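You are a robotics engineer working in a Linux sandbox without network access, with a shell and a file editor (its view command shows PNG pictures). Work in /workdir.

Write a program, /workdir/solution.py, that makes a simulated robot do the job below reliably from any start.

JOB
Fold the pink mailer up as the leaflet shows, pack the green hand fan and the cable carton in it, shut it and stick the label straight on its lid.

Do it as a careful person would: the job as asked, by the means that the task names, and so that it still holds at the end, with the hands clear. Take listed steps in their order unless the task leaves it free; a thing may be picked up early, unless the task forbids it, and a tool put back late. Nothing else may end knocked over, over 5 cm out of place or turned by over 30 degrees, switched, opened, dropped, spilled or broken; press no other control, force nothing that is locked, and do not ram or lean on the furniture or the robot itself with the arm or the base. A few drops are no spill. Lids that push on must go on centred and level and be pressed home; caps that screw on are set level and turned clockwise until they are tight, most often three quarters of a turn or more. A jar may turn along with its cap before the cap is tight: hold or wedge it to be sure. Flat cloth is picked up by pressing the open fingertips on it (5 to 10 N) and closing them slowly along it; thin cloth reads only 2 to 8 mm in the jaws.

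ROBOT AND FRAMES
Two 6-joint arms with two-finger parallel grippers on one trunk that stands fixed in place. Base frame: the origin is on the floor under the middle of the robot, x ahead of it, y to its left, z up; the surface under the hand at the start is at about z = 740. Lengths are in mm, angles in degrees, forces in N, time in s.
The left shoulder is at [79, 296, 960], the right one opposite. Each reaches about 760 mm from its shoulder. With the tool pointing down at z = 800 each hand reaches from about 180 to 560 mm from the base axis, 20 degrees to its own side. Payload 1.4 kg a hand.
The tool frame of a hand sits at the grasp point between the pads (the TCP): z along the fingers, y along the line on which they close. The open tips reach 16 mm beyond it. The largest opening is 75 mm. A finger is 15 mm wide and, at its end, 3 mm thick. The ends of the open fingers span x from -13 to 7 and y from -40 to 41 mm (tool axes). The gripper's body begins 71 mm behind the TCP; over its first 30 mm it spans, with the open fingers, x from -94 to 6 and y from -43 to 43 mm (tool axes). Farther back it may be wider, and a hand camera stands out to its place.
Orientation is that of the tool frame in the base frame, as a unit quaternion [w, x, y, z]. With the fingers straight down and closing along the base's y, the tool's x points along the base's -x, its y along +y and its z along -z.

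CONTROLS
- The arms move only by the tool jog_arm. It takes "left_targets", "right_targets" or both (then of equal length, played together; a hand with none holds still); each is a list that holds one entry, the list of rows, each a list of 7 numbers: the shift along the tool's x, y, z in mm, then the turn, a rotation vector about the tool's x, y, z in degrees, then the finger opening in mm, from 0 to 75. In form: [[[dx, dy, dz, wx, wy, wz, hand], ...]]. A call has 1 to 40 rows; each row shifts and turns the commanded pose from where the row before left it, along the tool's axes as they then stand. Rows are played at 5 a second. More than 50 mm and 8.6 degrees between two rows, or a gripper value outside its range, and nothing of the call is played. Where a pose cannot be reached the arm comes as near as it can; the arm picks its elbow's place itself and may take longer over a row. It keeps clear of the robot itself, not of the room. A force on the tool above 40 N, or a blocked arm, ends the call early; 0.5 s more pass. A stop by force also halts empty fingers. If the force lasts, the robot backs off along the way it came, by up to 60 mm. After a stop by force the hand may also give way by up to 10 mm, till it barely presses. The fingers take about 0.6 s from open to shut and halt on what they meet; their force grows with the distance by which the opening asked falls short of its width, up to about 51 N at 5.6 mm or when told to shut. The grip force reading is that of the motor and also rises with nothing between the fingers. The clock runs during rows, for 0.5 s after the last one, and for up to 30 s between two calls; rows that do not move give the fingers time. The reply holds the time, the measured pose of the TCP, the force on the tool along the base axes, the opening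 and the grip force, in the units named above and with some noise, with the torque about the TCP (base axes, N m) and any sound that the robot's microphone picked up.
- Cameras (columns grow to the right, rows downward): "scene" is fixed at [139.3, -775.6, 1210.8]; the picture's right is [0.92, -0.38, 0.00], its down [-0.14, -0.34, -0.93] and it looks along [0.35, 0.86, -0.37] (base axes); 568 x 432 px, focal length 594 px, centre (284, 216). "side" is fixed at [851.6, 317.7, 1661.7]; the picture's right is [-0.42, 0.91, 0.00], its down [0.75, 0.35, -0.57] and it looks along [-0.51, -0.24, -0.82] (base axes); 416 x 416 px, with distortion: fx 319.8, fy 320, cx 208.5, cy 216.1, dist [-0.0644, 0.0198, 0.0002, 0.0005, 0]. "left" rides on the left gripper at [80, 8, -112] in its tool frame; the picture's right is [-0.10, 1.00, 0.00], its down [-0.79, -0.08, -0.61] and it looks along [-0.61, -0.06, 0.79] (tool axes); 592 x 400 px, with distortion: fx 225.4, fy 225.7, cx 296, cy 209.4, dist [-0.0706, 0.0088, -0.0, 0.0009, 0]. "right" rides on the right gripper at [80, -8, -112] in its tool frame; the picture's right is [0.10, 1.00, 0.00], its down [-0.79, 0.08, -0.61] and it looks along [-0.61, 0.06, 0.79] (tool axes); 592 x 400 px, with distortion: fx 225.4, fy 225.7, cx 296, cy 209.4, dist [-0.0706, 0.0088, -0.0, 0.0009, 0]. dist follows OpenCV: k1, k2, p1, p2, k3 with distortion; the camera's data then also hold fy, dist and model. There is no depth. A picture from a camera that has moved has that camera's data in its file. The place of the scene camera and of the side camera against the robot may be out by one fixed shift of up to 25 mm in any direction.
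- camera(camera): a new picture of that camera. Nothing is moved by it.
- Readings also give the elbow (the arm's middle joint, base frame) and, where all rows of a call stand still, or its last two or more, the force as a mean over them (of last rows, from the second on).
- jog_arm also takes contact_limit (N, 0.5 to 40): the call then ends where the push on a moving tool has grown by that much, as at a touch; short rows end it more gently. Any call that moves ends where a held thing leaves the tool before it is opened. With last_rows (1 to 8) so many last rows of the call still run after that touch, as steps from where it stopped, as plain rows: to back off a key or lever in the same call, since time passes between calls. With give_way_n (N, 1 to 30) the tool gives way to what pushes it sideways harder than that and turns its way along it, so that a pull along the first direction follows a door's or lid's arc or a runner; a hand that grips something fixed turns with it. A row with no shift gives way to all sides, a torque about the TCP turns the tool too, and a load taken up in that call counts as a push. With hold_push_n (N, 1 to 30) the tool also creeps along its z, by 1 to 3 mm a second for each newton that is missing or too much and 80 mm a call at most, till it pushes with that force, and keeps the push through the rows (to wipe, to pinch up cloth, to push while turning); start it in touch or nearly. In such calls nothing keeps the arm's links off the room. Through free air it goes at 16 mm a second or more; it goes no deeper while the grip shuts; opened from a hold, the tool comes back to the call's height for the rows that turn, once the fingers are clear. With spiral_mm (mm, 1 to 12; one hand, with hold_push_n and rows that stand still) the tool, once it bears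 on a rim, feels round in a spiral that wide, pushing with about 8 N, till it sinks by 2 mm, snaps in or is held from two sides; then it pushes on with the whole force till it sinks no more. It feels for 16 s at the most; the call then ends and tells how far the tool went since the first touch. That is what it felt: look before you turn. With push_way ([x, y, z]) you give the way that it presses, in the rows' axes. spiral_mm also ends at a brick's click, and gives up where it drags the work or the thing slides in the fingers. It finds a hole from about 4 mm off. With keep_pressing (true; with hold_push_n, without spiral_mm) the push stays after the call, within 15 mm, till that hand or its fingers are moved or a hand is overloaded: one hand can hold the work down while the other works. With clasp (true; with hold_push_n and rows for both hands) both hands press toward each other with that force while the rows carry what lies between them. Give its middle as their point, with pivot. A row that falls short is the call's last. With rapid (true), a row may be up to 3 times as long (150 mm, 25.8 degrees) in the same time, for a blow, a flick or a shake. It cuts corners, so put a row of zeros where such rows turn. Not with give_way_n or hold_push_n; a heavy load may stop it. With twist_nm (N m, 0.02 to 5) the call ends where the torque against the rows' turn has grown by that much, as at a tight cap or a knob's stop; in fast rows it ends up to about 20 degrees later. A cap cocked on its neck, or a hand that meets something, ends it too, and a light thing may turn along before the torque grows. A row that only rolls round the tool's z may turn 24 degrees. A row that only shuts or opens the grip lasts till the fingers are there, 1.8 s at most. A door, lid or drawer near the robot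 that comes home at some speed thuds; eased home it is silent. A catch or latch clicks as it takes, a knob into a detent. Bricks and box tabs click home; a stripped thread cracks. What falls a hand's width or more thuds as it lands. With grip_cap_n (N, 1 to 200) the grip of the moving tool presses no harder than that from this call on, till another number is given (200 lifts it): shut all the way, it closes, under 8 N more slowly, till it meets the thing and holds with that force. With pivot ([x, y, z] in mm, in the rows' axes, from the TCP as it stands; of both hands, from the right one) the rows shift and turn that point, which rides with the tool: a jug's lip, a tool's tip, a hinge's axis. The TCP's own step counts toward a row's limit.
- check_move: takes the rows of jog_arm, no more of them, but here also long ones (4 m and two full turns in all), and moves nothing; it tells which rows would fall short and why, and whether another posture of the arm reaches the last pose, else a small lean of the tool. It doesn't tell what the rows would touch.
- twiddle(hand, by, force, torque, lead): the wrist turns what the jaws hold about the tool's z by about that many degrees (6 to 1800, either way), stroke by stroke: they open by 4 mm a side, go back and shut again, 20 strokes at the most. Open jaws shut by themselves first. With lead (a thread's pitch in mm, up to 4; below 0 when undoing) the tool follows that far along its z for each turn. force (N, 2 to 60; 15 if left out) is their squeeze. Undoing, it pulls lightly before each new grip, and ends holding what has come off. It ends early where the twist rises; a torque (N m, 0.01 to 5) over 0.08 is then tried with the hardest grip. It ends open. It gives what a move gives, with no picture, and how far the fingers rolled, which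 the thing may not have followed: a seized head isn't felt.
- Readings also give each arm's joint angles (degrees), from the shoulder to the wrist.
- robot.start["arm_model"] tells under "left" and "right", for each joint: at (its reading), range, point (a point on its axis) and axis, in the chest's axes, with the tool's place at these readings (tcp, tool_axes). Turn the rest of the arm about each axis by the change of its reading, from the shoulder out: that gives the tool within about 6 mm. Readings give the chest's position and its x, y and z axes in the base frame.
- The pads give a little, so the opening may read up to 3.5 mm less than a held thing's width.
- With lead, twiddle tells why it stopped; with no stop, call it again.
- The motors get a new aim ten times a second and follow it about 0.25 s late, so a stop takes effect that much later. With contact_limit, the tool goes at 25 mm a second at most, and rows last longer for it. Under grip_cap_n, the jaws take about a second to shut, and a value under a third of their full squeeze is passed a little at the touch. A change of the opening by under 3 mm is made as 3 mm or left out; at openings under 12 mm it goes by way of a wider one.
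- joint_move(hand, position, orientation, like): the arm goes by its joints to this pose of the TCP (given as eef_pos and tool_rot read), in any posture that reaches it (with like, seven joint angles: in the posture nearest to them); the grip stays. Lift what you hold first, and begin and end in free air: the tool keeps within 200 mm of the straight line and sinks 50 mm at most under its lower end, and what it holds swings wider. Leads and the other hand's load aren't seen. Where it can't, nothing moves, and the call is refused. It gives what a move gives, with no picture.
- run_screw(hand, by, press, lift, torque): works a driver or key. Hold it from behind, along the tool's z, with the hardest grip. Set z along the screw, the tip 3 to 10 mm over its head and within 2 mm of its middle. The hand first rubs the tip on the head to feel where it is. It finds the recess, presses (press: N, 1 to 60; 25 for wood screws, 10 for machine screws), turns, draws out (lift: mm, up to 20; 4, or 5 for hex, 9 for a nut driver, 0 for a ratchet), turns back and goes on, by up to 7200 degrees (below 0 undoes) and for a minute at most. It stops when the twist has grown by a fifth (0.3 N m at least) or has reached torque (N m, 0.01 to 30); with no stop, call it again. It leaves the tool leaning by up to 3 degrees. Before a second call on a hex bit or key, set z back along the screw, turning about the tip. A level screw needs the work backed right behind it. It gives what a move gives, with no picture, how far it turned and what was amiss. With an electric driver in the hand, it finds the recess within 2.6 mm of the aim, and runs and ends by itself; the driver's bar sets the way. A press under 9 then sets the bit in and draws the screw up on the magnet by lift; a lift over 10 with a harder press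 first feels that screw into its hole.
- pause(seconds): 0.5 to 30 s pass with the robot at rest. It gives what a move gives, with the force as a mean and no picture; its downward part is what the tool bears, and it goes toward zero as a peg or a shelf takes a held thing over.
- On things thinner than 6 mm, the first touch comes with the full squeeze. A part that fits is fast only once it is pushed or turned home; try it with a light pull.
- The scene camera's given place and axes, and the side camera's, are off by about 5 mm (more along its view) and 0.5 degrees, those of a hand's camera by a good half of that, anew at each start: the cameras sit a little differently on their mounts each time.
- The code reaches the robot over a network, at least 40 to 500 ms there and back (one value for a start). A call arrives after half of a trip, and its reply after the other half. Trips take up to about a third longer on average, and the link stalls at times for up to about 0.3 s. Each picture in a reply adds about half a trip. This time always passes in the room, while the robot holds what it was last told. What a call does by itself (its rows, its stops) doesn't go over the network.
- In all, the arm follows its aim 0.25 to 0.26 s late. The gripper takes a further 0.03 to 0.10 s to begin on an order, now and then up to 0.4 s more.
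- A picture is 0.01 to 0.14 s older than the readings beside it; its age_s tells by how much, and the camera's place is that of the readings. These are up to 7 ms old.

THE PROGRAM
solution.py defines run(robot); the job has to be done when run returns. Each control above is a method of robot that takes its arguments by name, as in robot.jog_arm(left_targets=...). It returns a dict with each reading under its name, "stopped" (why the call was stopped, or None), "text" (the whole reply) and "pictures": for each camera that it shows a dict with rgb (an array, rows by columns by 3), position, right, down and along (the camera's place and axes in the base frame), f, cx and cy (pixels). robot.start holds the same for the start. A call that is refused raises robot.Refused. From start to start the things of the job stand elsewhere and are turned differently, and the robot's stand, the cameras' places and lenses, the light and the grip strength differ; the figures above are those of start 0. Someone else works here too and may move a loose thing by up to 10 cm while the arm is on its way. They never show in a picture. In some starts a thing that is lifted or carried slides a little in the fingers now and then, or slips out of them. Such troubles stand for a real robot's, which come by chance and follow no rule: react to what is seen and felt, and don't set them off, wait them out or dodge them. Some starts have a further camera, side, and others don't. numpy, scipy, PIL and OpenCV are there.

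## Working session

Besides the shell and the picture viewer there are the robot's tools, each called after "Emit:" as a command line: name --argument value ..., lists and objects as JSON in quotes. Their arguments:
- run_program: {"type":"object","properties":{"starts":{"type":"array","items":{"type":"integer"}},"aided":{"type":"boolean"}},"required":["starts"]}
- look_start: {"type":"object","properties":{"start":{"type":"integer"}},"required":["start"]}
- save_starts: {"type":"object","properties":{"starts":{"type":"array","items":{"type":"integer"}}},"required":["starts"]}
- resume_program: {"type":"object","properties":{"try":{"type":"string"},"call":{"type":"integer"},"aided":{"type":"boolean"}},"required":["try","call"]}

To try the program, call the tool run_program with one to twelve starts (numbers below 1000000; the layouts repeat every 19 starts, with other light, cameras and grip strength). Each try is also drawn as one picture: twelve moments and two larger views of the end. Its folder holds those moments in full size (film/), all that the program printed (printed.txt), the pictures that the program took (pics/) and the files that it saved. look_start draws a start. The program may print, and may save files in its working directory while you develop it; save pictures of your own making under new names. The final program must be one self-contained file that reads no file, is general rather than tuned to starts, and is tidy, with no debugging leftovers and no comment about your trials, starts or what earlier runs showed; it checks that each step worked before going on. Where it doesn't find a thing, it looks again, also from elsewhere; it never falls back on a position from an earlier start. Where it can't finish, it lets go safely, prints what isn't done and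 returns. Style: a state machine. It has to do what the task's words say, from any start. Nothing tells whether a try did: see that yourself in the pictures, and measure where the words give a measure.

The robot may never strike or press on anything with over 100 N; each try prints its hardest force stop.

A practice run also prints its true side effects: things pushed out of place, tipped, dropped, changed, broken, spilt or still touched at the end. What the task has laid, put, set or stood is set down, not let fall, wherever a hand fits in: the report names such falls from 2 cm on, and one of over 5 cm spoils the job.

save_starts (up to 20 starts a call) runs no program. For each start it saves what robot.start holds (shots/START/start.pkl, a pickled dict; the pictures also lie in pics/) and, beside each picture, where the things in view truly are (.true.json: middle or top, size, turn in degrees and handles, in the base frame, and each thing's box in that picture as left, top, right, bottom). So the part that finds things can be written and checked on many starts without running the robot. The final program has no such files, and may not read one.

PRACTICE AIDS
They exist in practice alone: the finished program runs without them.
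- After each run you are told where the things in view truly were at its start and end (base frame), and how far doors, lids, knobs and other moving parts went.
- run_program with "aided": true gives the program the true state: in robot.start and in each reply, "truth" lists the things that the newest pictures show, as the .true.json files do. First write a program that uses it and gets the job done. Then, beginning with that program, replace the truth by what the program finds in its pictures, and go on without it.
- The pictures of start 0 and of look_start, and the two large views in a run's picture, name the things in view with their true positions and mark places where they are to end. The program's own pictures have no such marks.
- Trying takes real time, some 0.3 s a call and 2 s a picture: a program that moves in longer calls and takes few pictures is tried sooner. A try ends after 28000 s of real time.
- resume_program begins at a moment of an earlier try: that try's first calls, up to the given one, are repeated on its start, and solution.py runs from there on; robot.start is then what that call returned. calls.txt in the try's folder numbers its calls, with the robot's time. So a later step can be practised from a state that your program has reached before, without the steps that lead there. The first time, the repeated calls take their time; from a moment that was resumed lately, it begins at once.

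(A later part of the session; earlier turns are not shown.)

```bash
cd /workdir; ls; wc -l p/*; cat b.sh; cat p/a_geo.py p/b_mailer.py
```

```text
b.sh
p
pics
runs
shots
solution.py
src
start0
t
tmp
   235 p/a_geo.py
    71 p/b_mailer.py
   146 p/c0_see.py
   281 p/c1_track.py
   125 p/d_plan.py
   100 p/e_arms.py
   190 p/f_ways.py
    74 p/g_goods.py
    58 p/h_label.py
   210 p/i_bench.py
   507 p/j_job.py
    30 p/k_run.py
   127 p/x_dev.py
     2 p/y_exp.py
  2156 total
# usage: sh b.sh 'python lines (RESUME=("091",12); STOP="pack"; GUARD=False)'
cd /workdir; printf '\n%s\n' "$1" > p/y_exp.py; cat p/[a-y]*_*.py > solution.py; python3 -c "exec(open('solution.py').read())"
"""Fold a roll-end mailer, pack a fan and a carton in it, shut it and label it.

Lengths are in mm, angles in degrees, forces in N. Poses are 4 x 4 matrices. The mailer's frame
lies under the middle of its base, with X toward the lid, Y to the left and Z up.
"""
import copy
import re
from collections import Counter
from typing import NamedTuple

import cv2
import numpy as np
from scipy.ndimage import map_coordinates
from scipy.optimize import least_squares
from scipy.sparse.csgraph import dijkstra
from scipy.spatial.transform import Rotation

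HANDS = ('left', 'right')
SIDE = {'left': 1, 'right': -1}
OTHER = {'left': 'right', 'right': 'left'}
TABLE = 740.
EYE = np.eye(4)


class Trouble(Exception):
    """A step did not go as it should."""


# ---------------------------------------------------------------- geometry

def sind(a):
    return np.sin(np.radians(a))


def cosd(a):
    return np.cos(np.radians(a))


def norm(v):
    return np.linalg.norm(v, axis=-1)


def unit(v):
    v = np.asarray(v, float)
    return v / (norm(v)[..., None] + 1e-12)


def wrap(a, period=360):
    return (a + period / 2) % period - period / 2


def rot(axis, deg):
    """Turn about 'x', 'y' or 'z'; an array of angles gives a stack of matrices."""
    k = 'xyz'.index(axis)
    i, j = (k + 1) % 3, (k + 2) % 3
    R = np.zeros(np.shape(deg) + (3, 3))
    R[..., k, k] = 1
    R[..., i, i] = R[..., j, j] = cosd(deg)
    R[..., j, i] = sind(deg)
    R[..., i, j] = -R[..., j, i]
    return R


def from_rotvec(v):
    return cv2.Rodrigues(np.radians(np.asarray(v, float)))[0]


def to_rotvec(R):
    return np.degrees(Rotation.from_matrix(R).as_rotvec())


def pose(R=np.eye(3), p=(0, 0, 0)):
    T = np.eye(4)
    T[:3, :3], T[:3, 3] = R, p
    return T


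def shift(x=0., y=0., z=0.):
    return pose(p=(x, y, z))


def on_table(x, y, yaw, z=0.):
    return pose(rot('z', yaw), (x, y, TABLE + z))


def yaw_of(T):
    return azimuth_of(T[:, 0])


def azimuth_of(v):
    return np.degrees(np.arctan2(v[1], v[0]))


def inv(T):
    return pose(T[:3, :3].T, -T[:3, :3].T @ T[:3, 3])


def apply(T, points):
    return np.asarray(points, float) @ T[:3, :3].T + T[:3, 3]


def distance(A, B):
    return norm(A[:3, 3] - B[:3, 3])


def blend(A, B, t):
    R = A[:3, :3] @ from_rotvec(t * to_rotvec(A[:3, :3].T @ B[:3, :3]))
    return pose(R, A[:3, 3] + t * (B[:3, 3] - A[:3, 3]))


def inside(outline, points):
    """Which 2D points lie in the polygon."""
    a, b = outline[None], np.roll(outline, -1, 0)[None]
    x, y = points[:, :1], points[:, 1:2]
    slope = (b[..., 0] - a[..., 0]) / (b[..., 1] - a[..., 1] + 1e-9)
    crossed = ((a[..., 1] > y) != (b[..., 1] > y)) & (x < a[..., 0] + (y - a[..., 1]) * slope)
    return crossed.sum(1) % 2 == 1


# ---------------------------------------------------------------- the arms' kinematics

JOINT_RANGE = np.array([[-148, 173], [-88, 118], [22, 175], [-88, 88], [2, 178], [-118, 118]], float)
JOINT_STIFFNESS = np.array([80, 80, 80, 10, 10, 10.])  # N m per radian
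LINKS = np.array([[0, 0, 0], [20.1, 0, 0], [0, 0, 264], [-60, 0, 244.9], [0, 0, 74.4], [0, 0, 0]])
WRIST_TO_TCP = np.array([44.1, 0, 165.8])
TIP = np.array([0, 0, 16.])
DOWN = np.diag([-1., 1, -1])


def shoulder(hand):
    return np.array([60, 300 * SIDE[hand], 960.])


def chain(hand, q):
    """Origin, axis and orientation of each of the six joints; q may be a stack of postures."""
    s = -SIDE[hand]
    R, p, joints = np.eye(3), shoulder(hand), []
    for j, (axis, sign, zero) in enumerate(zip('zyyyxz', (s, 1, 1, 1, s, s), (0, 0, 0, 0, 90, 0))):
        p = p + R @ LINKS[j]
        R = R @ rot(axis, sign * (q[..., j] - zero))
        joints.append((p, sign * R[..., 'xyz'.index(axis)], R))
    return joints


def fk(hand, q):
    p, _, R = chain(hand, q)[-1]
    return pose(R, p + R @ WRIST_TO_TCP)


def ik(hand, T):
    """Joint angles for a tool pose; one that is too far away gives an elbow angle out of range."""
    s = -SIDE[hand]
    wrist = T[:3, 3] - T[:3, :3] @ WRIST_TO_TCP - shoulder(hand)
    azimuth = azimuth_of(wrist)
    M = rot('z', -azimuth) @ T[:3, :3]
    pitch = np.arctan2(M[0, 2], M[2, 2]) % (2 * np.pi)
    yaw = np.degrees(np.arcsin(np.clip(-M[1, 2], -1, 1)))
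    roll = np.degrees(np.arctan2(M[1, 0], M[1, 1]))
    r = np.hypot(*wrist[:2]) - LINKS[1, 0] - LINKS[4, 2] * np.sin(pitch)
    z = wrist[2] - LINKS[4, 2] * np.cos(pitch)
    upper, fore = norm(LINKS[2]), norm(LINKS[3])
    c = (r * r + z * z - upper ** 2 - fore ** 2) / (2 * upper * fore)
    bend = np.arccos(np.clip(c, -1, 1))
    q1 = np.degrees(np.arctan2(r, z) - np.arctan2(fore * np.sin(bend), upper + fore * np.cos(bend)))
    q2 = np.degrees(bend + np.arctan2(-LINKS[3, 0], LINKS[3, 2])) - 500 * max(c - 1, 0)
    return np.array([s * azimuth, q1, q2, np.degrees(pitch) - q1 - q2, 90 + s * yaw, s * roll])


def joint_margin(q):
    return np.minimum(q - JOINT_RANGE[:, 0], JOINT_RANGE[:, 1] - q).min(-1)


def read_pose(reply, hand):
    R = Rotation.from_quat(np.roll(reply[hand + '_tool_rot'], -1)).as_matrix()
    return pose(R, reply[hand + '_eef_pos'])


def gravity_torque(hand, q):
    """Torque of the arm's own weight about each joint, in N m."""
    joints = chain(hand, q)
    masses = np.array([0, 1.2, 1., .45, .35, .9])
    offsets = [[0, 0, 0], [0, 0, 130], [-50, 0, 120], [0, 0, 55], [0, 0, 5], [5, 0, 70]]
    centres = np.array([p + R @ o for (p, _, R), o in zip(joints, offsets)])
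    torque = np.zeros(6)
    for j in range(1, 5):
        origin, axis, _ = joints[j]
        arm = masses[j:] @ (centres[j:] - origin)
        torque[j] = 9.81e-3 * (arm[0] * axis[1] - arm[1] * axis[0])
    return torque


def lean(tail, deg, camera):
    """Tool that leans by deg with its tail toward one azimuth; upright, its camera is toward the other."""
    return rot('z', tail) @ rot('y', deg) @ rot('z', camera - 180 - tail) @ DOWN


class Way(NamedTuple):
    """A tool pose and finger opening, perhaps with a force to exert at a point."""
    pose: np.ndarray
    grip: float = 0.
    point: np.ndarray = np.zeros(3)
    force: np.ndarray = np.zeros(3)

    def moved(self, T):
        return Way(T @ self.pose, self.grip, apply(T, self.point), T[:3, :3] @ self.force)

    def backed(self, mm):
        return Way(self.pose @ shift(z=-mm), self.grip)

    def gripping(self, grip):
        return self._replace(grip=grip)

    def pushing(self, *force):
        return self._replace(force=np.array(force, float))

    def mirrored(self):
        M = np.diag([1., -1, 1, 1])
        return Way(M @ self.pose @ M, self.grip, self.point * [1, -1, 1], self.force * [1, -1, 1])


def way(point, R, grip=0., at=TIP, force=(0, 0, 0)):
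    """The way that puts the tool's own point `at` on the given point."""
    point = np.array(point, float)
    return Way(pose(R, point - R @ np.array(at, float)), grip, point, np.array(force, float))


def toward(a, b, n):
    """Ways that lead from a to b in so many steps, the opening and the force with them."""
    return [Way(blend(a.pose, b.pose, t), *(u + t * (v - u) for u, v in zip(a[1:], b[1:]))) for t in np.arange(1, n + 1) / n]


def pad(grip, finger):
    """End of the pad of the finger on the tool's +y (1) or -y (-1) side."""
    return np.array([0, finger * grip / 2, TIP[2]])


# ---------------------------------------------------------------- the mailer

CARD = 3.


class Panel(NamedTuple):
    """A flat part of the blank; a positive angle folds it up about its hinge."""
    parent: str
    hinge: np.ndarray
    axis: np.ndarray
    outline: np.ndarray
    folds: tuple


def make_panels():
    panels = {}

    def add(name, parent, hinge, axis, outline, folds):
        panels[name] = Panel(parent, np.array([*hinge, CARD / 2]), np.array([*axis, 0.]),
                             np.array(outline, float), folds)

    def both(half):
        return half + [(x, -y) for x, y in half[::-1]]

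    add('base', '', (0, 0), (0, 1), both([(-61.5, 113.3), (61.5, 113.3)]), (0, 1, 2, 3))
    add('front', 'base', (-61.5, 0), (0, 1),
        both([(-126, 4), (-130, 9), (-136.5, 10.7), (-136.5, 110), (-61.5, 110)]), (3, 4, 5))
    add('back', 'base', (61.5, 0), (0, -1), both([(61.5, 110), (136.5, 110)]), (0, 1, 2, 3))
    add('lid', 'back', (136.5, 0), (0, -1), both([(136.5, 102), (256.5, 102)]), (0, 1, 2, 3))
    add('tuck', 'lid', (256.5, 0), (0, -1),
        both([(256.5, 97.6), (305, 97.6), (314, 95.8), (320, 91.5), (324, 85.5), (325.8, 77)]), (11,))
    ear = [(64.3, 110), (64.3, 164), (67, 167), (118.5, 167), (132, 143), (134.5, 110)]
    wing = [(139, 102), (139.5, 112), (143, 122), (154.6, 139.3), (174.3, 156.7), (191, 168),
            (228.5, 168), (250, 102)]
    outer = [(-63.2, 113.3), (-63.2, 188.3), (63.2, 188.3), (63.2, 113.3)]
    top = [(-59.3, 188.3), (-59.3, 195.3), (59.3, 195.3), (59.3, 188.3)]
    inner = [(-59.2, 195.3), (-56.4, 267), (-44, 267), (-42, 270), (-22, 270), (-20, 267),
             (20, 267), (22, 270), (42, 270), (44, 267), (56.4, 267), (59.2, 195.3)]
    for hand, s in SIDE.items():
        for name, parent, outline, folds in (
                ('front ear', 'front', [(-x, y) for x, y in ear], (5,)),
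                ('back ear', 'back', ear, (5,)),
                ('wing', 'lid', wing, (7,)),
                ('outer', 'base', outer, (1, 3)),
                ('top', f'{hand} outer', top, (1, 3)),
                ('inner', f'{hand} top', inner, (11,))):
            add(f'{hand} {name}', parent, (0, s * outline[0][1]), (s, 0),
                [(x, s * y) for x, y in outline], folds)
    return panels


PANELS = make_panels()
HINGES = list(PANELS)[1:]
FLAT = dict.fromkeys(HINGES, 0.)


def panel_poses(base, angles):
    """Pose of every panel's flat coordinates."""
    poses = {'base': base}
    for name in HINGES:
        panel = PANELS[name]
        R = from_rotvec(panel.axis * angles[name])
        poses[name] = poses[panel.parent] @ pose(R, panel.hinge - R @ panel.hinge)
    return poses


def lineage(name):
    """The hinges between a panel and the base."""
    return [] if name == 'base' else [name] + lineage(PANELS[name].parent)
```

```bash
cd /workdir; cat p/d_plan.py p/e_arms.py
```

```text
# ---------------------------------------------------------------- clearance and free paths

class Block(NamedTuple):
    """A box-shaped obstacle: the pose of its middle and half its size."""
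    pose: np.ndarray
    half: np.ndarray


def block(T, low, high):
    low, high = np.array(low, float), np.array(high, float)
    return Block(T @ shift(*(low + high) / 2), (high - low) / 2)


FURNITURE = [block(EYE, (-500, -1500, 0), (1500, 1500, TABLE)),
             block(EYE, (-200, -450, 790), (150, 450, 850)),
             block(EYE, (20, 260, 850), (100, 340, 990)),
             block(EYE, (20, -340, 850), (100, -260, 990)),
             block(EYE, (-100, -35, 850), (0, 35, 1800))]

# Balls (x, y, z, radius) that fill one finger, the tool, and the links by their joint's number.
FINGER_BALLS = np.array([(3, 1, 12, 4), (-5, 1, 11, 4), (2, 1, 3, 5), (-11, 1, 3, 5), (1, 1, -8, 6),
                         (-20, 1, -8, 6), (0, 3, -20, 8), (-15, 3, -20, 8), (-31, 3, -21, 8),
                         (-2, 6, -35, 10), (-25, 6, -35, 10), (-47, 6, -36, 10), (-6, 11, -52, 14),
                         (-31, 11, -52, 14), (-56, 11, -53, 14), (-81, 11, -58, 14)], float)
TOOL_BALLS = np.array([(x, y, -70, 15) for x in (-82, -57, -31, -6) for y in (-33, -11, 11, 33)]
                      + [(-44, 0, z, 31) for z in (-105, -130, -155, -180)]
                      + [(x, 0, -121, 8) for x in (0, 15, 30, 45, 60)]
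                      + [(87, y, -121, 18) for y in (-9, 9)], float)
LINK_BALLS = {2: np.array([(-60, 0, z, 38) for z in (40, 85, 130, 175, 215)], float),
              3: np.array([(-50, 0, 74, 34), (-80, 0, 74, 34), (0, -14, 0, 36), (0, 14, 0, 36),
                           (-42, 0, 42, 27)], float)}
NO_LOAD = np.zeros((0, 4))


def arm_balls(hand, Q, grip, load=NO_LOAD):
    """Centres (posture, ball, 3) and radii of the balls that fill an arm and what it holds."""
    joints = chain(hand, np.atleast_2d(Q))
    finger = FINGER_BALLS + [0, grip / 2, 0, 0]
    tool = np.vstack([finger, finger * [1, -1, 1, 1], TOOL_BALLS, load]) + [*WRIST_TO_TCP, 0]
    parts = {5: tool, **LINK_BALLS}
    centres = [joints[j][0][:, None] + balls[:, :3] @ joints[j][2].transpose(0, 2, 1)
               for j, balls in parts.items()]
    return np.concatenate(centres, 1), np.concatenate([balls[:, 3] for balls in parts.values()])


def mailer_blocks(base, angles):
    blocks = []
    for name, T in panel_poses(base, angles).items():
        outline = PANELS[name].outline
        parts = [outline[[0, 2, -1]], outline[3:7]] if name.endswith('wing') else [outline]
        blocks += [block(T, (*part.min(0), 0), (*part.max(0), CARD)) for part in parts]
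    return blocks


def clearances(centres, radii, blocks, other=None):
    """Distance (posture, obstacle) from the balls to each block and, last, to the other arm's balls."""
    gaps = []
    for b in blocks:
        d = np.abs((centres - b.pose[:3, 3]) @ b.pose[:3, :3]) - b.half
        gaps.append((norm(np.maximum(d, 0)) + np.minimum(d.max(-1), 0) - radii).min(-1))
    if other is not None:
        theirs = other[0][0]
        square = (centres ** 2).sum(-1)[..., None] + (theirs ** 2).sum(-1) - 2 * centres @ theirs.T
        gaps.append((np.sqrt(np.abs(square)) - radii[:, None] - other[1]).min((1, 2)))
    return np.stack(gaps, -1)


def find_path(hand, start, goal, gaps, margin=18.):
    """Postures that lead from start to goal; gaps(postures) gives their clearances."""
    def marks(Q):
        p, _, R = chain(hand, np.atleast_2d(Q))[-1]
        return np.hstack([p + R @ (WRIST_TO_TCP + v) for v in (TIP, (87, 0, -121), (-44, 0, -190))]) / 3 ** .5

    ends = np.array([start, goal])
    end_marks, end_gaps = marks(ends), gaps(ends)

    def free(Q):
        away = norm(marks(Q)[:, None] - end_marks)
        needed = np.minimum(margin, (end_gaps - 2 + .2 * away[..., None]).min(1))
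        return (gaps(Q) > needed).all(1)

    def passable(a, b):
        steps = int(max(norm(marks(a) - marks(b))[0] / 9, np.abs(a - b).max() / 3)) + 2
        return free(np.linspace(a, b, steps)).all()

    if passable(start, goal):
        return [start, goal]
    random = np.random.default_rng(0)
    nodes = []
    for end in ends:
        T = fk(hand, end)
        nodes += [ik(hand, shift(z=up) @ T @ shift(z=-back)) for up in (0, 40, 90, 160) for back in (0, 40, 90)][1:]
    for spread in (30, 60, 100):
        for _ in range(110):
            T = fk(hand, start + np.clip(random.uniform(-.3, 1.3), 0, 1) * (goal - start))
            step = random.normal((-.2, .4 * SIDE[hand], .8), .8) * spread
            nodes.append(ik(hand, shift(*step) @ T @ pose(from_rotvec(random.normal(0, spread / 8, 3)))))
    nodes = np.array(nodes)
    nodes = nodes[joint_margin(nodes) > 3]
    nodes = np.vstack([ends, nodes[free(nodes)]])
    M = marks(nodes)
    cost = 30 + norm(M[:, None] - M)
    cost += cost ** 2 / 600
    known = set()
    for _ in range(1500):
        before = dijkstra(cost, indices=1, return_predecessors=True)[1]
        if before[0] < 0:
            break
        route = [0]
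        while route[-1] != 1:
            route.append(before[route[-1]])
        for i, j in zip(route, route[1:]):
            if (i, j) not in known and not passable(nodes[i], nodes[j]):
                cost[i, j] = cost[j, i] = np.inf
                break
            known.add((i, j))
        else:
            path = [0]
            while path[-1] != 1:
                later = route[route.index(path[-1]) + 1:]
                path.append(next(j for j in later[::-1] if j == later[0] or passable(nodes[path[-1]], nodes[j])))
            return list(nodes[path])
    raise Trouble(f'no free way for the {hand} arm')


# ---------------------------------------------------------------- motion

class Arms:
    """Moves the hands through true poses, by way of the tracker's model of the arms' errors."""

    def __init__(self, robot, tracker):
        self.robot, self.tracker = robot, tracker
        self.reply = robot.start
        self.aim = {h: read_pose(self.reply, h) for h in HANDS}
        self.grip = {h: float(np.clip(self.reply[h + '_width'], 0, 75)) for h in HANDS}
        self.load = dict.fromkeys(HANDS, NO_LOAD)
        self.clicks = 0

    def reading(self, hand):
        return read_pose(self.reply, hand)

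    def where(self, hand):
        return self.tracker.true_pose(hand, self.reading(hand))

    def width(self, hand):
        return self.reply[hand + '_width']

    def balls(self, hand):
        return arm_balls(hand, ik(hand, self.where(hand)), self.grip[hand], self.load[hand])

    def aim_for(self, hand, w):
        """The command that gives the way's pose, led beyond it so that the soft joints exert its force."""
        T = self.tracker.command(hand, w.pose)
        if not w.force.any():
            return T
        q = ik(hand, T)
        point = apply(T @ inv(w.pose), w.point)
        torque = np.array([axis @ np.cross(point - origin, w.force) for origin, axis, _ in chain(hand, q)])
        return fk(hand, q + np.degrees(torque / 1000 / JOINT_STIFFNESS))

    def rows(self, aims, step=15., turn=5.):
        """Rows of at most so much that lead one hand or both through lists of (aim, opening)."""
        aims = {h: [(self.aim[h], 0)] + aims[h] for h in aims}
        rows = {h: [] for h in aims}
        for legs in zip(*[zip(a, a[1:]) for a in aims.values()]):
            moves = [inv(A) @ B for (A, _), (B, _) in legs]
            n = int(max(max(norm(D[:3, 3]) / step, norm(to_rotvec(D[:3, :3])) / turn) for D in moves)) + 1
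            for hand, ((A, _), (B, grip)) in zip(aims, legs):
                rows[hand] += [(blend(A, B, (i + 1) / n), grip) for i in range(n)]
        return rows

    def follow(self, ways, step=15., turn=5., **options):
        """Straight moves through the ways of one hand or both."""
        self.play(self.rows({h: [(self.aim_for(h, w), w.grip) for w in ways[h]] for h in ways}, step, turn), **options)

    def travel(self, hand, w, blocks, step=40.):
        """Go to a way on a path that keeps clear of the blocks and of the other arm."""
        other = self.balls(OTHER[hand])
        widest = max(w.grip, self.grip[hand])

        def gaps(Q):
            return clearances(*arm_balls(hand, Q, widest, self.load[hand]), blocks, other)

        start, goal = ik(hand, self.tracker.true_pose(hand, self.aim[hand])), ik(hand, w.pose)
        if joint_margin(goal) < 0:
            raise Trouble(f'the {hand} arm cannot reach that far')
        if gaps(goal)[0, -1] < 0:
            raise Trouble(f'the {OTHER[hand]} arm is in the way')
        path = [ik(hand, self.tracker.command(hand, fk(hand, q))) for q in find_path(hand, start, goal, gaps)]
        rows = []
        for a, b in zip(path, path[1:]):
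            fine = [fk(hand, q) for q in np.linspace(a, b, 11)]
            moves = [inv(A) @ B for A, B in zip(fine, fine[1:])]
            n = int(10 * max(max(norm(D[:3, 3]) / step, norm(to_rotvec(D[:3, :3])) * 5 / step) for D in moves)) + 1
            rows += [(fk(hand, q), w.grip) for q in [*np.linspace(a, b, n + 1)[1:], b]]
        self.play({hand: rows})

    def play(self, rows, **options):
        """Send (aim, opening) rows; raises Trouble if the robot ends them early."""
        for hand in rows:
            if min(joint_margin(ik(hand, T)) for T, _ in rows[hand]) < -2:
                raise Trouble(f'the {hand} arm cannot make that move')
        done = 0
        while done < max(map(len, rows.values())):
            targets = {}
            for hand in rows:
                steps = []
                for T, grip in rows[hand][done:done + 40]:
                    D = inv(self.aim[hand]) @ T
                    steps.append([*map(float, D[:3, 3]), *map(float, to_rotvec(D[:3, :3])), float(grip)])
                    self.aim[hand], self.grip[hand] = T, grip
                targets[hand + '_targets'] = [steps]
            self.reply = self.robot.jog_arm(**targets, **options)
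            self.clicks += self.reply['text'].count('click')
            stop = self.reply['stopped'] or 'out of reach' * ('out of reach' in self.reply['text'])
            if not stop:
                done += 40
                continue
            meant, self.aim = self.aim, {h: self.reading(h) for h in HANDS}
            slip = re.search(r'row (\d+) .*held thing left', stop)
            if not slip or any(len(self.load[h]) for h in rows):
                raise Trouble(f'the move was stopped: {stop}')
            done += int(slip[1])
            self.play(self.rows({h: [rows[h][done - 1] if h in rows else (meant[h], self.grip[h])] for h in HANDS}))
```

```bash
cd /workdir; cat p/f_ways.py p/g_goods.py p/h_label.py
```

```text
# ---------------------------------------------------------------- ways of the left hand in the mailer's frame

FINGER_CORNERS = np.array([(x, y, z) for z in np.arange(16, -20, -3.)
                           for x in (7, np.interp(z, [-20, 16], [-38, -8]))
                           for y in (0, np.interp(z, [-20, 16], [7.3, 3]))])


def along(x, table):
    """Interpolate the other columns of a table by its first."""
    table = np.array(table, float)
    return [np.interp(x, table[:, 0], column) for column in table.T[1:]]


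def against(panel, angles, spot, R, grip=0., finger=-1, force=0., within=False):
    """A finger that touches the outer face of a panel, or the inner, its tip near a spot of the flat outline."""
    T = panel_poses(EYE, angles)[panel]
    if within:
        T = T @ shift(z=CARD) @ np.diag([1., 1, -1, 1])
    point, inward = apply(T, [*spot, 0]), T[:3, 2]
    fingers = [finger] if grip else [1, -1]
    corners = np.vstack([(FINGER_CORNERS + [0, grip / 2, 0]) * [1, s, 1] for s in fingers])
    flat = apply(inv(T) @ way(point, R, grip, pad(grip, finger)).pose, corners)
    touching = inside(PANELS[panel].outline, flat[:, :2]) | (corners[:, 2] == TIP[2])
    return way(point - inward * flat[touching, 2].max(), R, grip, pad(grip, finger), inward * force)


def pinching(panel, angles, spot, tail, grip=0.):
    """Fingers about a panel, with the tool's tail toward an azimuth in the panel's plane."""
    z, y = -np.array([cosd(tail), sind(tail), 0]), np.array([0, 0, -1.])
    return Way(panel_poses(EYE, angles)[panel] @ pose(np.c_[np.cross(y, z), y, z], (*spot, CARD / 2)), grip)


class Edge(NamedTuple):
    """A panel's cut edge, by which a pad can lift it about a hinge."""
    panel: str
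    hinge: str
    spot: tuple
    push: float
    top: float
    enough: float
    slant: float

    def way(self, rise, push=0., away=0., depth=0.):
        """The pad at the edge, so far along its arc, pushing toward the hinge and bearing the fold."""
        fold = PANELS[self.hinge]
        arm = [*self.spot, -1] - fold.hinge
        R = rot('x', np.degrees(rise / arm[1]))
        lift = np.interp(rise, [0, 2.7, 14], [-3, 0, 1.6 * (push > 0)])
        return way(fold.hinge + R @ arm + [0, away, 0], rot('y', -self.slant) @ lean(90, 12, 180), 50,
                   pad(50, 1) - [0, 0, depth], R @ [0, -push, lift])


WING_EDGE = Edge('wing', 'left wing', (208, 168), 11, 63, 15, 5)
FLAP_EDGE = Edge('inner', 'left top', (0, 267), 8, 80, 12, 0)
HOLD_LID = way((195, 85, CARD), lean(165, 15, 180), force=(0, -4, -20))
HOLD_FRONT = way((-85, 40, CARD), lean(180, 4, 90), force=(.5, 0, -14))
HOLD_BASE = way((-15, 30, CARD), lean(150, 12, 110), force=(0, 0, -20))
HOLD_FLAP = way((0, 177, CARD), lean(100, 28, 175), force=(0, 0, -20))


EDGE_SPOTS = {'inner': [(0, 267), (30, 270), (-30, 270)], 'front ear': [(-92, 167)], 'back ear': [(92, 167)]}


def at_edge(spot, camera, push=0.):
    """Shut fingertips on the table that press sideways against the mailer's left edge, or the foot of its wall."""
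    R = lean(90, 3 if spot[1] > 150 else 30, camera)
    corners = np.array([(x, y, TIP[2]) for x in (-8, 7) for y in (-3, 3)])
    return way((*spot, -1), R, 0, corners[(corners @ R[1]).argmin()], (0, -push, 0))


def under_lid(angle, out=0.):
    """Shut fingers under the lid's left corner; they slide toward the back wall as it goes over."""
    R = lean(*along(angle, [(15, 102, 62, 180), (40, 104, 62, 180), (70, 92, 58, 180), (100, 88, 48, 180),
                            (135, 70, 18, 110)]))
    spot = along(angle, [(20, 247, 86), (45, 236, 86), (60, 236, 86), (115, 195, 65), (135, 150, 50)])
    return against('lid', {**FLAT, 'back': angle}, spot, R).moved(shift(y=out))


def on_back_wall(angle, force):
    w = against('back', {**FLAT, 'back': angle}, (126, 45), lean(60, 12, 105))
    return w._replace(force=rot('y', 18) @ [0, 0, -force])


def wing_pinch(front=0., back=0., grip=0., swivel=0.):
    """The wing swivels in a light grip while the lid swings up, with the front wall flat on the table."""
    tail = np.interp(.7 * front + back, [0, 40, 60, 80], [97 + swivel, 95 + swivel / 3, 85, 70])
    tipped = inv(panel_poses(EYE, {**FLAT, 'front': front})['front'])
    return pinching('left wing', {**FLAT, 'back': back, 'left wing': 45}, (205, 153), tail, grip).moved(tipped)


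def under_wing(Y, z, swivel=0.):
    return way((205, Y, z), wing_pinch(swivel=swivel).pose[:3, :3], 40, pad(40, 1))


def on_front_wall(angle, force=0., Y=-50.):
    """The outer pad reaches a little past the front wall's top edge."""
    tilt, grip = along(angle, [(30, 10, 50), (100, 18, 30)])
    slope = max(angle, 90 - tilt)
    edge = apply(panel_poses(EYE, {**FLAT, 'front': angle})['front'], (-136.5, Y, 0))
    push = np.clip(angle + 10, 55, 160)
    return way(edge + [11 * cosd(slope), 0, -11 * sind(slope)], lean(180, tilt, 90), grip, pad(grip, -1),
               (force * sind(push), 0, force * cosd(push)))


EAR_LEANS = {'front': [(-20, 108, 34, 226), (60, 120, 42, 230), (120, 115, 44, 228), (165, 100, 46, 212)],
             'back': [(0, 60, 28, 186), (30, 85, 41, 195), (60, 115, 48, 210), (90, 145, 48, 212),
                      (120, 178, 44, 210), (165, 185, 44, 205)]}


def on_ear(wall, wall_angle, angle):
    """Shut fingertips low on the ear, where they hardly bear on its wall."""
    ear = f'left {wall} ear'
    return against(ear, {**FLAT, wall: wall_angle, ear: angle}, (79 if wall == 'back' else -79, 157),
                   lean(*along(angle, EAR_LEANS[wall])))


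def on_wing(angle):
    return against('left wing', {**FLAT, 'back': 89, 'left wing': angle}, (205, 156), lean(150, 40, 210), within=True)


def astride(inner, z, outer, tilt=0, back=31, down=0.):
    """Fingers at the left side, leaning back from the lid: Y and height of the inner pad's end, Y of the outer one's."""
    grip = float(np.clip((outer - inner) / cosd(tilt), 0, 75))
    return way((-8, inner, z), rot('y', -back) @ lean(90, tilt, 180), grip, pad(grip, -1), (0, 0, -down))


HOLD_SIDE = way((-25, 158, CARD), lean(105, 30, 185), force=(0, 0, -18))
HOLD_WALL = way((-2, 110, 34), rot('y', -32) @ lean(90, 0, 180), 40, force=(0, 0, -11))
ASIDE = way((0, 200, 120), lean(90, 20, 180))
ON_TOP = way((-4, 110, 79), lean(170, 8, 90))
AT_FOOT = astride(105, 18, 115)


FLAP_UP = [astride(Y, z, 0, *tilts) for Y, z, *tilts in (
    (286, 5, 45, 10), (262, 5, 45, 10), (250, 18, 46, 10), (242, 45, 48, 12), (212, 88, 48, 20), (175, 115, 42),
    (133, 127, 28), (100, 124, 18), (76, 114, 16))]
FLAP_OVER = [astride(76, 114, Y, 16) for Y in (95, 115, 135, 148)] + [
    astride(Y, z, outer, tilt, down=2) for Y, z, outer, tilt in ((60, 104, 133, 14), (51, 90, 124, 10), (48, 77, 121, 5))]
FLAP_IN = [astride(Y, z, outer, down=down) for Y, z, outer, down in (
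    (49, 62, 120, 2.5), (55, 48, 119, 2.5), (65, 36, 119, 2.5), (78, 30, 118, 2), (88, 19, 118, 1))]

HOLD_RIM = way((-10, 107.5, 79), lean(95, 38, 185), force=(0, -2.5, -19))
HOLD_CORNER = way((-60, 72, 46), lean(90, 16, 90), 34, force=(3, 0, -16))
WING_LEANS = [(-12, 85, 35, 240), (20, 90, 42, 240), (55, 100, 45, 240), (90, 115, 45, 240), (120, 130, 45, 240),
              (150, 145, 45, 240), (176, 155, 47, 235)]


def behind_wing(angle, force=0.):
    angles = {**FLAT, 'back': 88, 'lid': -4 * (angle > 100), 'left wing': angle}
    return against('left wing', angles, (205, 155), lean(*along(angle, WING_LEANS)), force=force)


def tuck_pinch(tuck, grip=0.):
    return pinching('tuck', {**FLAT, 'back': 88, 'tuck': tuck}, (308, 20), 25, grip)


def at_corner(lid, tuck, reach, back, slack=0.):
    """Jaws astride the tuck's fold: the near fingertip on the tuck, so far from the fold, the far one on the lid."""
    poses = panel_poses(EYE, {**FLAT, 'back': 90, 'lid': lid, 'tuck': tuck})
    R = rot('y', -back) @ lean(90, 10, 90)
    near = apply(poses['tuck'], (256.5 + reach, 10, -1))
    face = (apply(poses['lid'], np.linspace((258, 10, 0), (160, 10, 0), 99)) - near) @ R
    grip = min(75, face[face[:, 2] <= 0, 1].max(initial=0) + slack) if slack < 75 else 75
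    on_tuck = np.interp(tuck, [38, 78], [0, 200 if slack else 150]) / reach
    on_lid = (200 - on_tuck * (reach + 120 * cosd(tuck))) / 85 * (not slack)
    return way(near, R, grip, pad(grip, -1), on_tuck * poses['tuck'][:3, 2] + on_lid * poses['lid'][:3, 2])


def on_lid(lid, back, force):
    """The far fingertip alone."""
    return against('lid', {**FLAT, 'back': 90, 'lid': lid}, (224, 10), rot('y', -back) @ lean(90, 10, 90), 75, 1, force)


TUCK_OVER = [at_corner(*key, 99) for key in ((-2, 30, 58, 18), (0, 42, 58, 18), (5, 56, 58, 18), (7, 72, 56, 18), (7, 88, 53, 16),
                                             (6, 103, 49, 12), (6, 116, 45, 10))]
LID_DOWN = [at_corner(*key) for key in ((10, 114, 44, 10), (20, 113, 43, 12), (30, 113, 42, 15), (39, 114, 41, 19), (47, 115, 41, 23),
                                        (54, 115, 40, 26), (60, 115, 39, 27), (65, 114, 38, 28))]
LID_HOME = [on_lid(*key) for key in ((66, 24, 3), (72, 24, 3), (82, 24, 4), (90, 24, 5), (91, 24, 10))]

LOW_WAYS = [WING_EDGE.way(0, 0, 10), under_wing(186, 3), under_lid(18, 105), FLAP_EDGE.way(0, 0, 10), *FLAP_UP[:2],
            on_ear('front', 86, -19).moved(shift(0, 25, 10)), on_ear('front', 86, 30), at_edge((0, 280), 180)]
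RIGHT_SIDE_WAYS = [FLAP_EDGE.way(0, 0, 10), *FLAP_UP[:4], under_lid(66, 105), on_ear('back', 86, -27).moved(shift(0, 25, 15)),
                   *(on_ear('back', 86, angle) for angle in (-27, 0, 30))]

# Ways in the room from which the left hand's camera sees the table, and the mailer closely.
LOOKOUTS = [way((400, 310, 930), lean(180, 22, 180), 75), way((500, 200, 900), lean(170, 40, 170), 75),
            way((330, 400, 920), lean(200, 10, 240), 75), way((300, 200, 930), lean(90, 15, 130), 75)]
CLOSE_LOOKS = [way((340, 150, 865), lean(90, 40, 180), 75), way((370, 175, 850), lean(0, 5, 100), 75),
               way((310, 125, 850), lean(90, 10, 140), 75)]


# ---------------------------------------------------------------- the goods

def prism(outline, low, high):
    return np.array([(x, y, z) for x, y in outline for z in (low, high)], float)


def oblong(x0, x1, half):
    return np.array([(x0, -half), (x1, -half), (x1, half), (x0, half)], float)


class Goods(NamedTuple):
    """A thing to pack, in a frame on the table under its middle with x along it."""
    parts: list
    looks: list
    spot: tuple
    width: float
    packed: np.ndarray
    lean: float
    turns: tuple

    def blocks(self, T):
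        return [block(T, *part) for part in self.parts]

    def balls(self):
        balls = []
        for low, high in self.parts:
            r = (high[2] - low[2]) / 2
            axes = [np.linspace(a + .8 * r, b - .8 * r, int((b - a) / r / 1.5) + 1) for a, b in zip(low[:2], high[:2])]
            balls += [(x, y, low[2] + r, r) for x in axes[0] for y in axes[1]]
        return np.array(balls)

    def grasp(self, camera, tilt, sideways=0):
        """Fingers on both long sides, with the camera toward one end and the tail leaning toward it."""
        return way(np.add(self.spot, (0, 0, abs(sideways) / 2)), rot('x', sideways) @ lean(camera, tilt, camera), self.width + 26)

    def mask(self, pic, camera, T):
        return silhouette(pic, [apply(inv(camera) @ T, hull) for hull in self.looks], convex=True)


FAN_HEAD = rot('z', np.arange(0, 360, 20))[:, :2, 0] * 45 + [48.5, 0]
GOODS = {'fan': Goods([((2, -46, 0), (95, 46, 42)), ((-95, -18, 0), (2, 18, 30))],
                      [prism(FAN_HEAD, 10, 32), prism(oblong(-74, 10, 17), 4, 28)],
                      (-30, 0, 10), 36, pose(rot('y', -10) @ rot('z', -90), (2, 0, 10)), 0, (0,)),
         'carton': Goods([((-37.5, -20, 0), (37.5, 20, 18))], [prism(oblong(-37.5, 37.5, 20), 0, 18)],
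                         (0, 0, 4), 40, pose(p=(2, 52, 31)), 30, (0, 180))}
IN_REACH = {hand: (norm(GRID - shoulder(hand)[:2]) < 790) & (GRID[..., 0] > 130) for hand in HANDS}


def find_goods(tracker, views, name):
    """Pose of a thing that lies on the table, or None."""
    goods, where = GOODS[name], IN_REACH['left']
    height = goods.looks[0][:, 2].max() - 3
    if name == 'carton':
        stripe = tracker.from_above(views, lambda v: v.teal, height) > .1
        where = where & (cv2.dilate(np.uint8(stripe), np.ones((21, 21))) > 0)
    votes = tracker.from_above(views, lambda v: v.evidence(name), height)
    place, share = match_shape(np.where(where, votes, np.minimum(votes, 0)), [hull[::2, :2] for hull in goods.looks],
                               np.arange(0, 360 / len(goods.turns), 12), 30)
    print('match', name, place, round(share, 2))  # dev
    return fit_goods(tracker, views, name, on_table(*place))[0] if share > 1.1 else None


def fit_goods(tracker, views, name, guess):
    """Pose near a guess where the thing's outline covers the most of its colour, and the share of that colour in it."""
    goods, score = GOODS[name], tracker.scorer(views, name, guess)

    def placed(x):
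        return guess @ pose(rot('z', x[2]), (*x[:2], 0))

    x, best = climb(lambda x: score(lambda pic, camera: goods.mask(pic, camera, placed(x))), (0, 0, 0), (8, 8, 8), 5)
    camera = tracker.camera(views[-1])
    return placed(x), cv2.mean(views[-1].evidence(name), goods.mask(views[-1].pic, camera, placed(x)))[0]

# ---------------------------------------------------------------- the label, in a frame at its middle with x away from its free end

LABEL = 50.
LABEL_BEND = LABEL / 3
ON_LID = shift(5, 0, 78)
FEEDER = ((-28, -62, -75), (95, 62, 1))


def label_pinch(tilt, swivel, grip=0., corner=1):
    """The right hand's pads about a corner of the label's free end, which they bend up by tilt as they shut."""
    bent = [-LABEL_BEND - 19 * cosd(tilt), 19 * sind(tilt)]
    x, z = np.array(bent) + np.subtract([-39, -10], bent) * grip / 32
    R = rot('y', tilt) @ rot('z', swivel) @ rot('y', -90) @ lean(0, 0, 270)
    return way((x, 30 if corner > 0 else -39, z), R, grip, pad(grip, 1))


def peeled(label, roll, lift):
    """The label's frame, rolled up about the inner side of its pinched corner, and lifted."""
    return label @ shift(0, LABEL_BEND, lift) @ pose(rot('x', roll)) @ shift(y=-LABEL_BEND)


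def on_label(X, Y, force=0.):
    return way((X, Y, 79), lean(70, 25, 160), force=(0, 0, -force))


def find_label(tracker, views):
    """Pose of the label on its feeder, roughly, or None."""
    votes = tracker.from_above(views, lambda v: v.evidence('label'), 75)
    place, share = match_shape(np.where(IN_REACH['right'], votes, np.minimum(votes, 0)), [oblong(-LABEL, LABEL, LABEL)], np.arange(-45, 46, 5), 24)
    print('match label', place, round(share, 2))  # dev
    return on_table(*place, 75) if share > .95 else None


def fit_label(pic, camera, guess):
    """Pose of a level label from its white edges, and how many of their points agree."""
    turns = rot('z', np.repeat([0, 90, 180, 270], 16))
    points = np.einsum('nij,nj->ni', turns, np.c_[np.full(64, LABEL), np.tile(np.linspace(-44, 44, 16), 4), np.zeros(64)])
    outward = turns[:, :, 0]
    white = pic['rgb'].min(2).astype(np.float32)
    x = np.zeros(6)

    def placed(x):
        return guess @ pose(from_rotvec(x[3:]), x[:3])

    for radius in (20, 12, 6, 3, 3):
        T = inv(camera) @ placed(x)
        pixels, normals = image_normals(pic, apply(T, points), np.cross(outward, [0, 0, 1]) @ T[:3, :3].T, outward @ T[:3, :3].T)
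        found, fall = edge_search(white, pixels, normals, radius)
        before, after = (at_pixels(white, found + d * normals) for d in (-1.5, 2))
        good = (fall > 40) & (before > 110) & (after < .75 * before)

        def errors(x):
            misses = ((project(pic, apply(inv(camera) @ placed(x), points)) - found) * normals).sum(1)
            return np.r_[misses[good], x / [40, 40, 8, 1, 1, 20]]

        x = least_squares(errors, x, loss='cauchy').x
    return placed(x), (np.abs(errors(x)[:-6]) < 1).sum()
```

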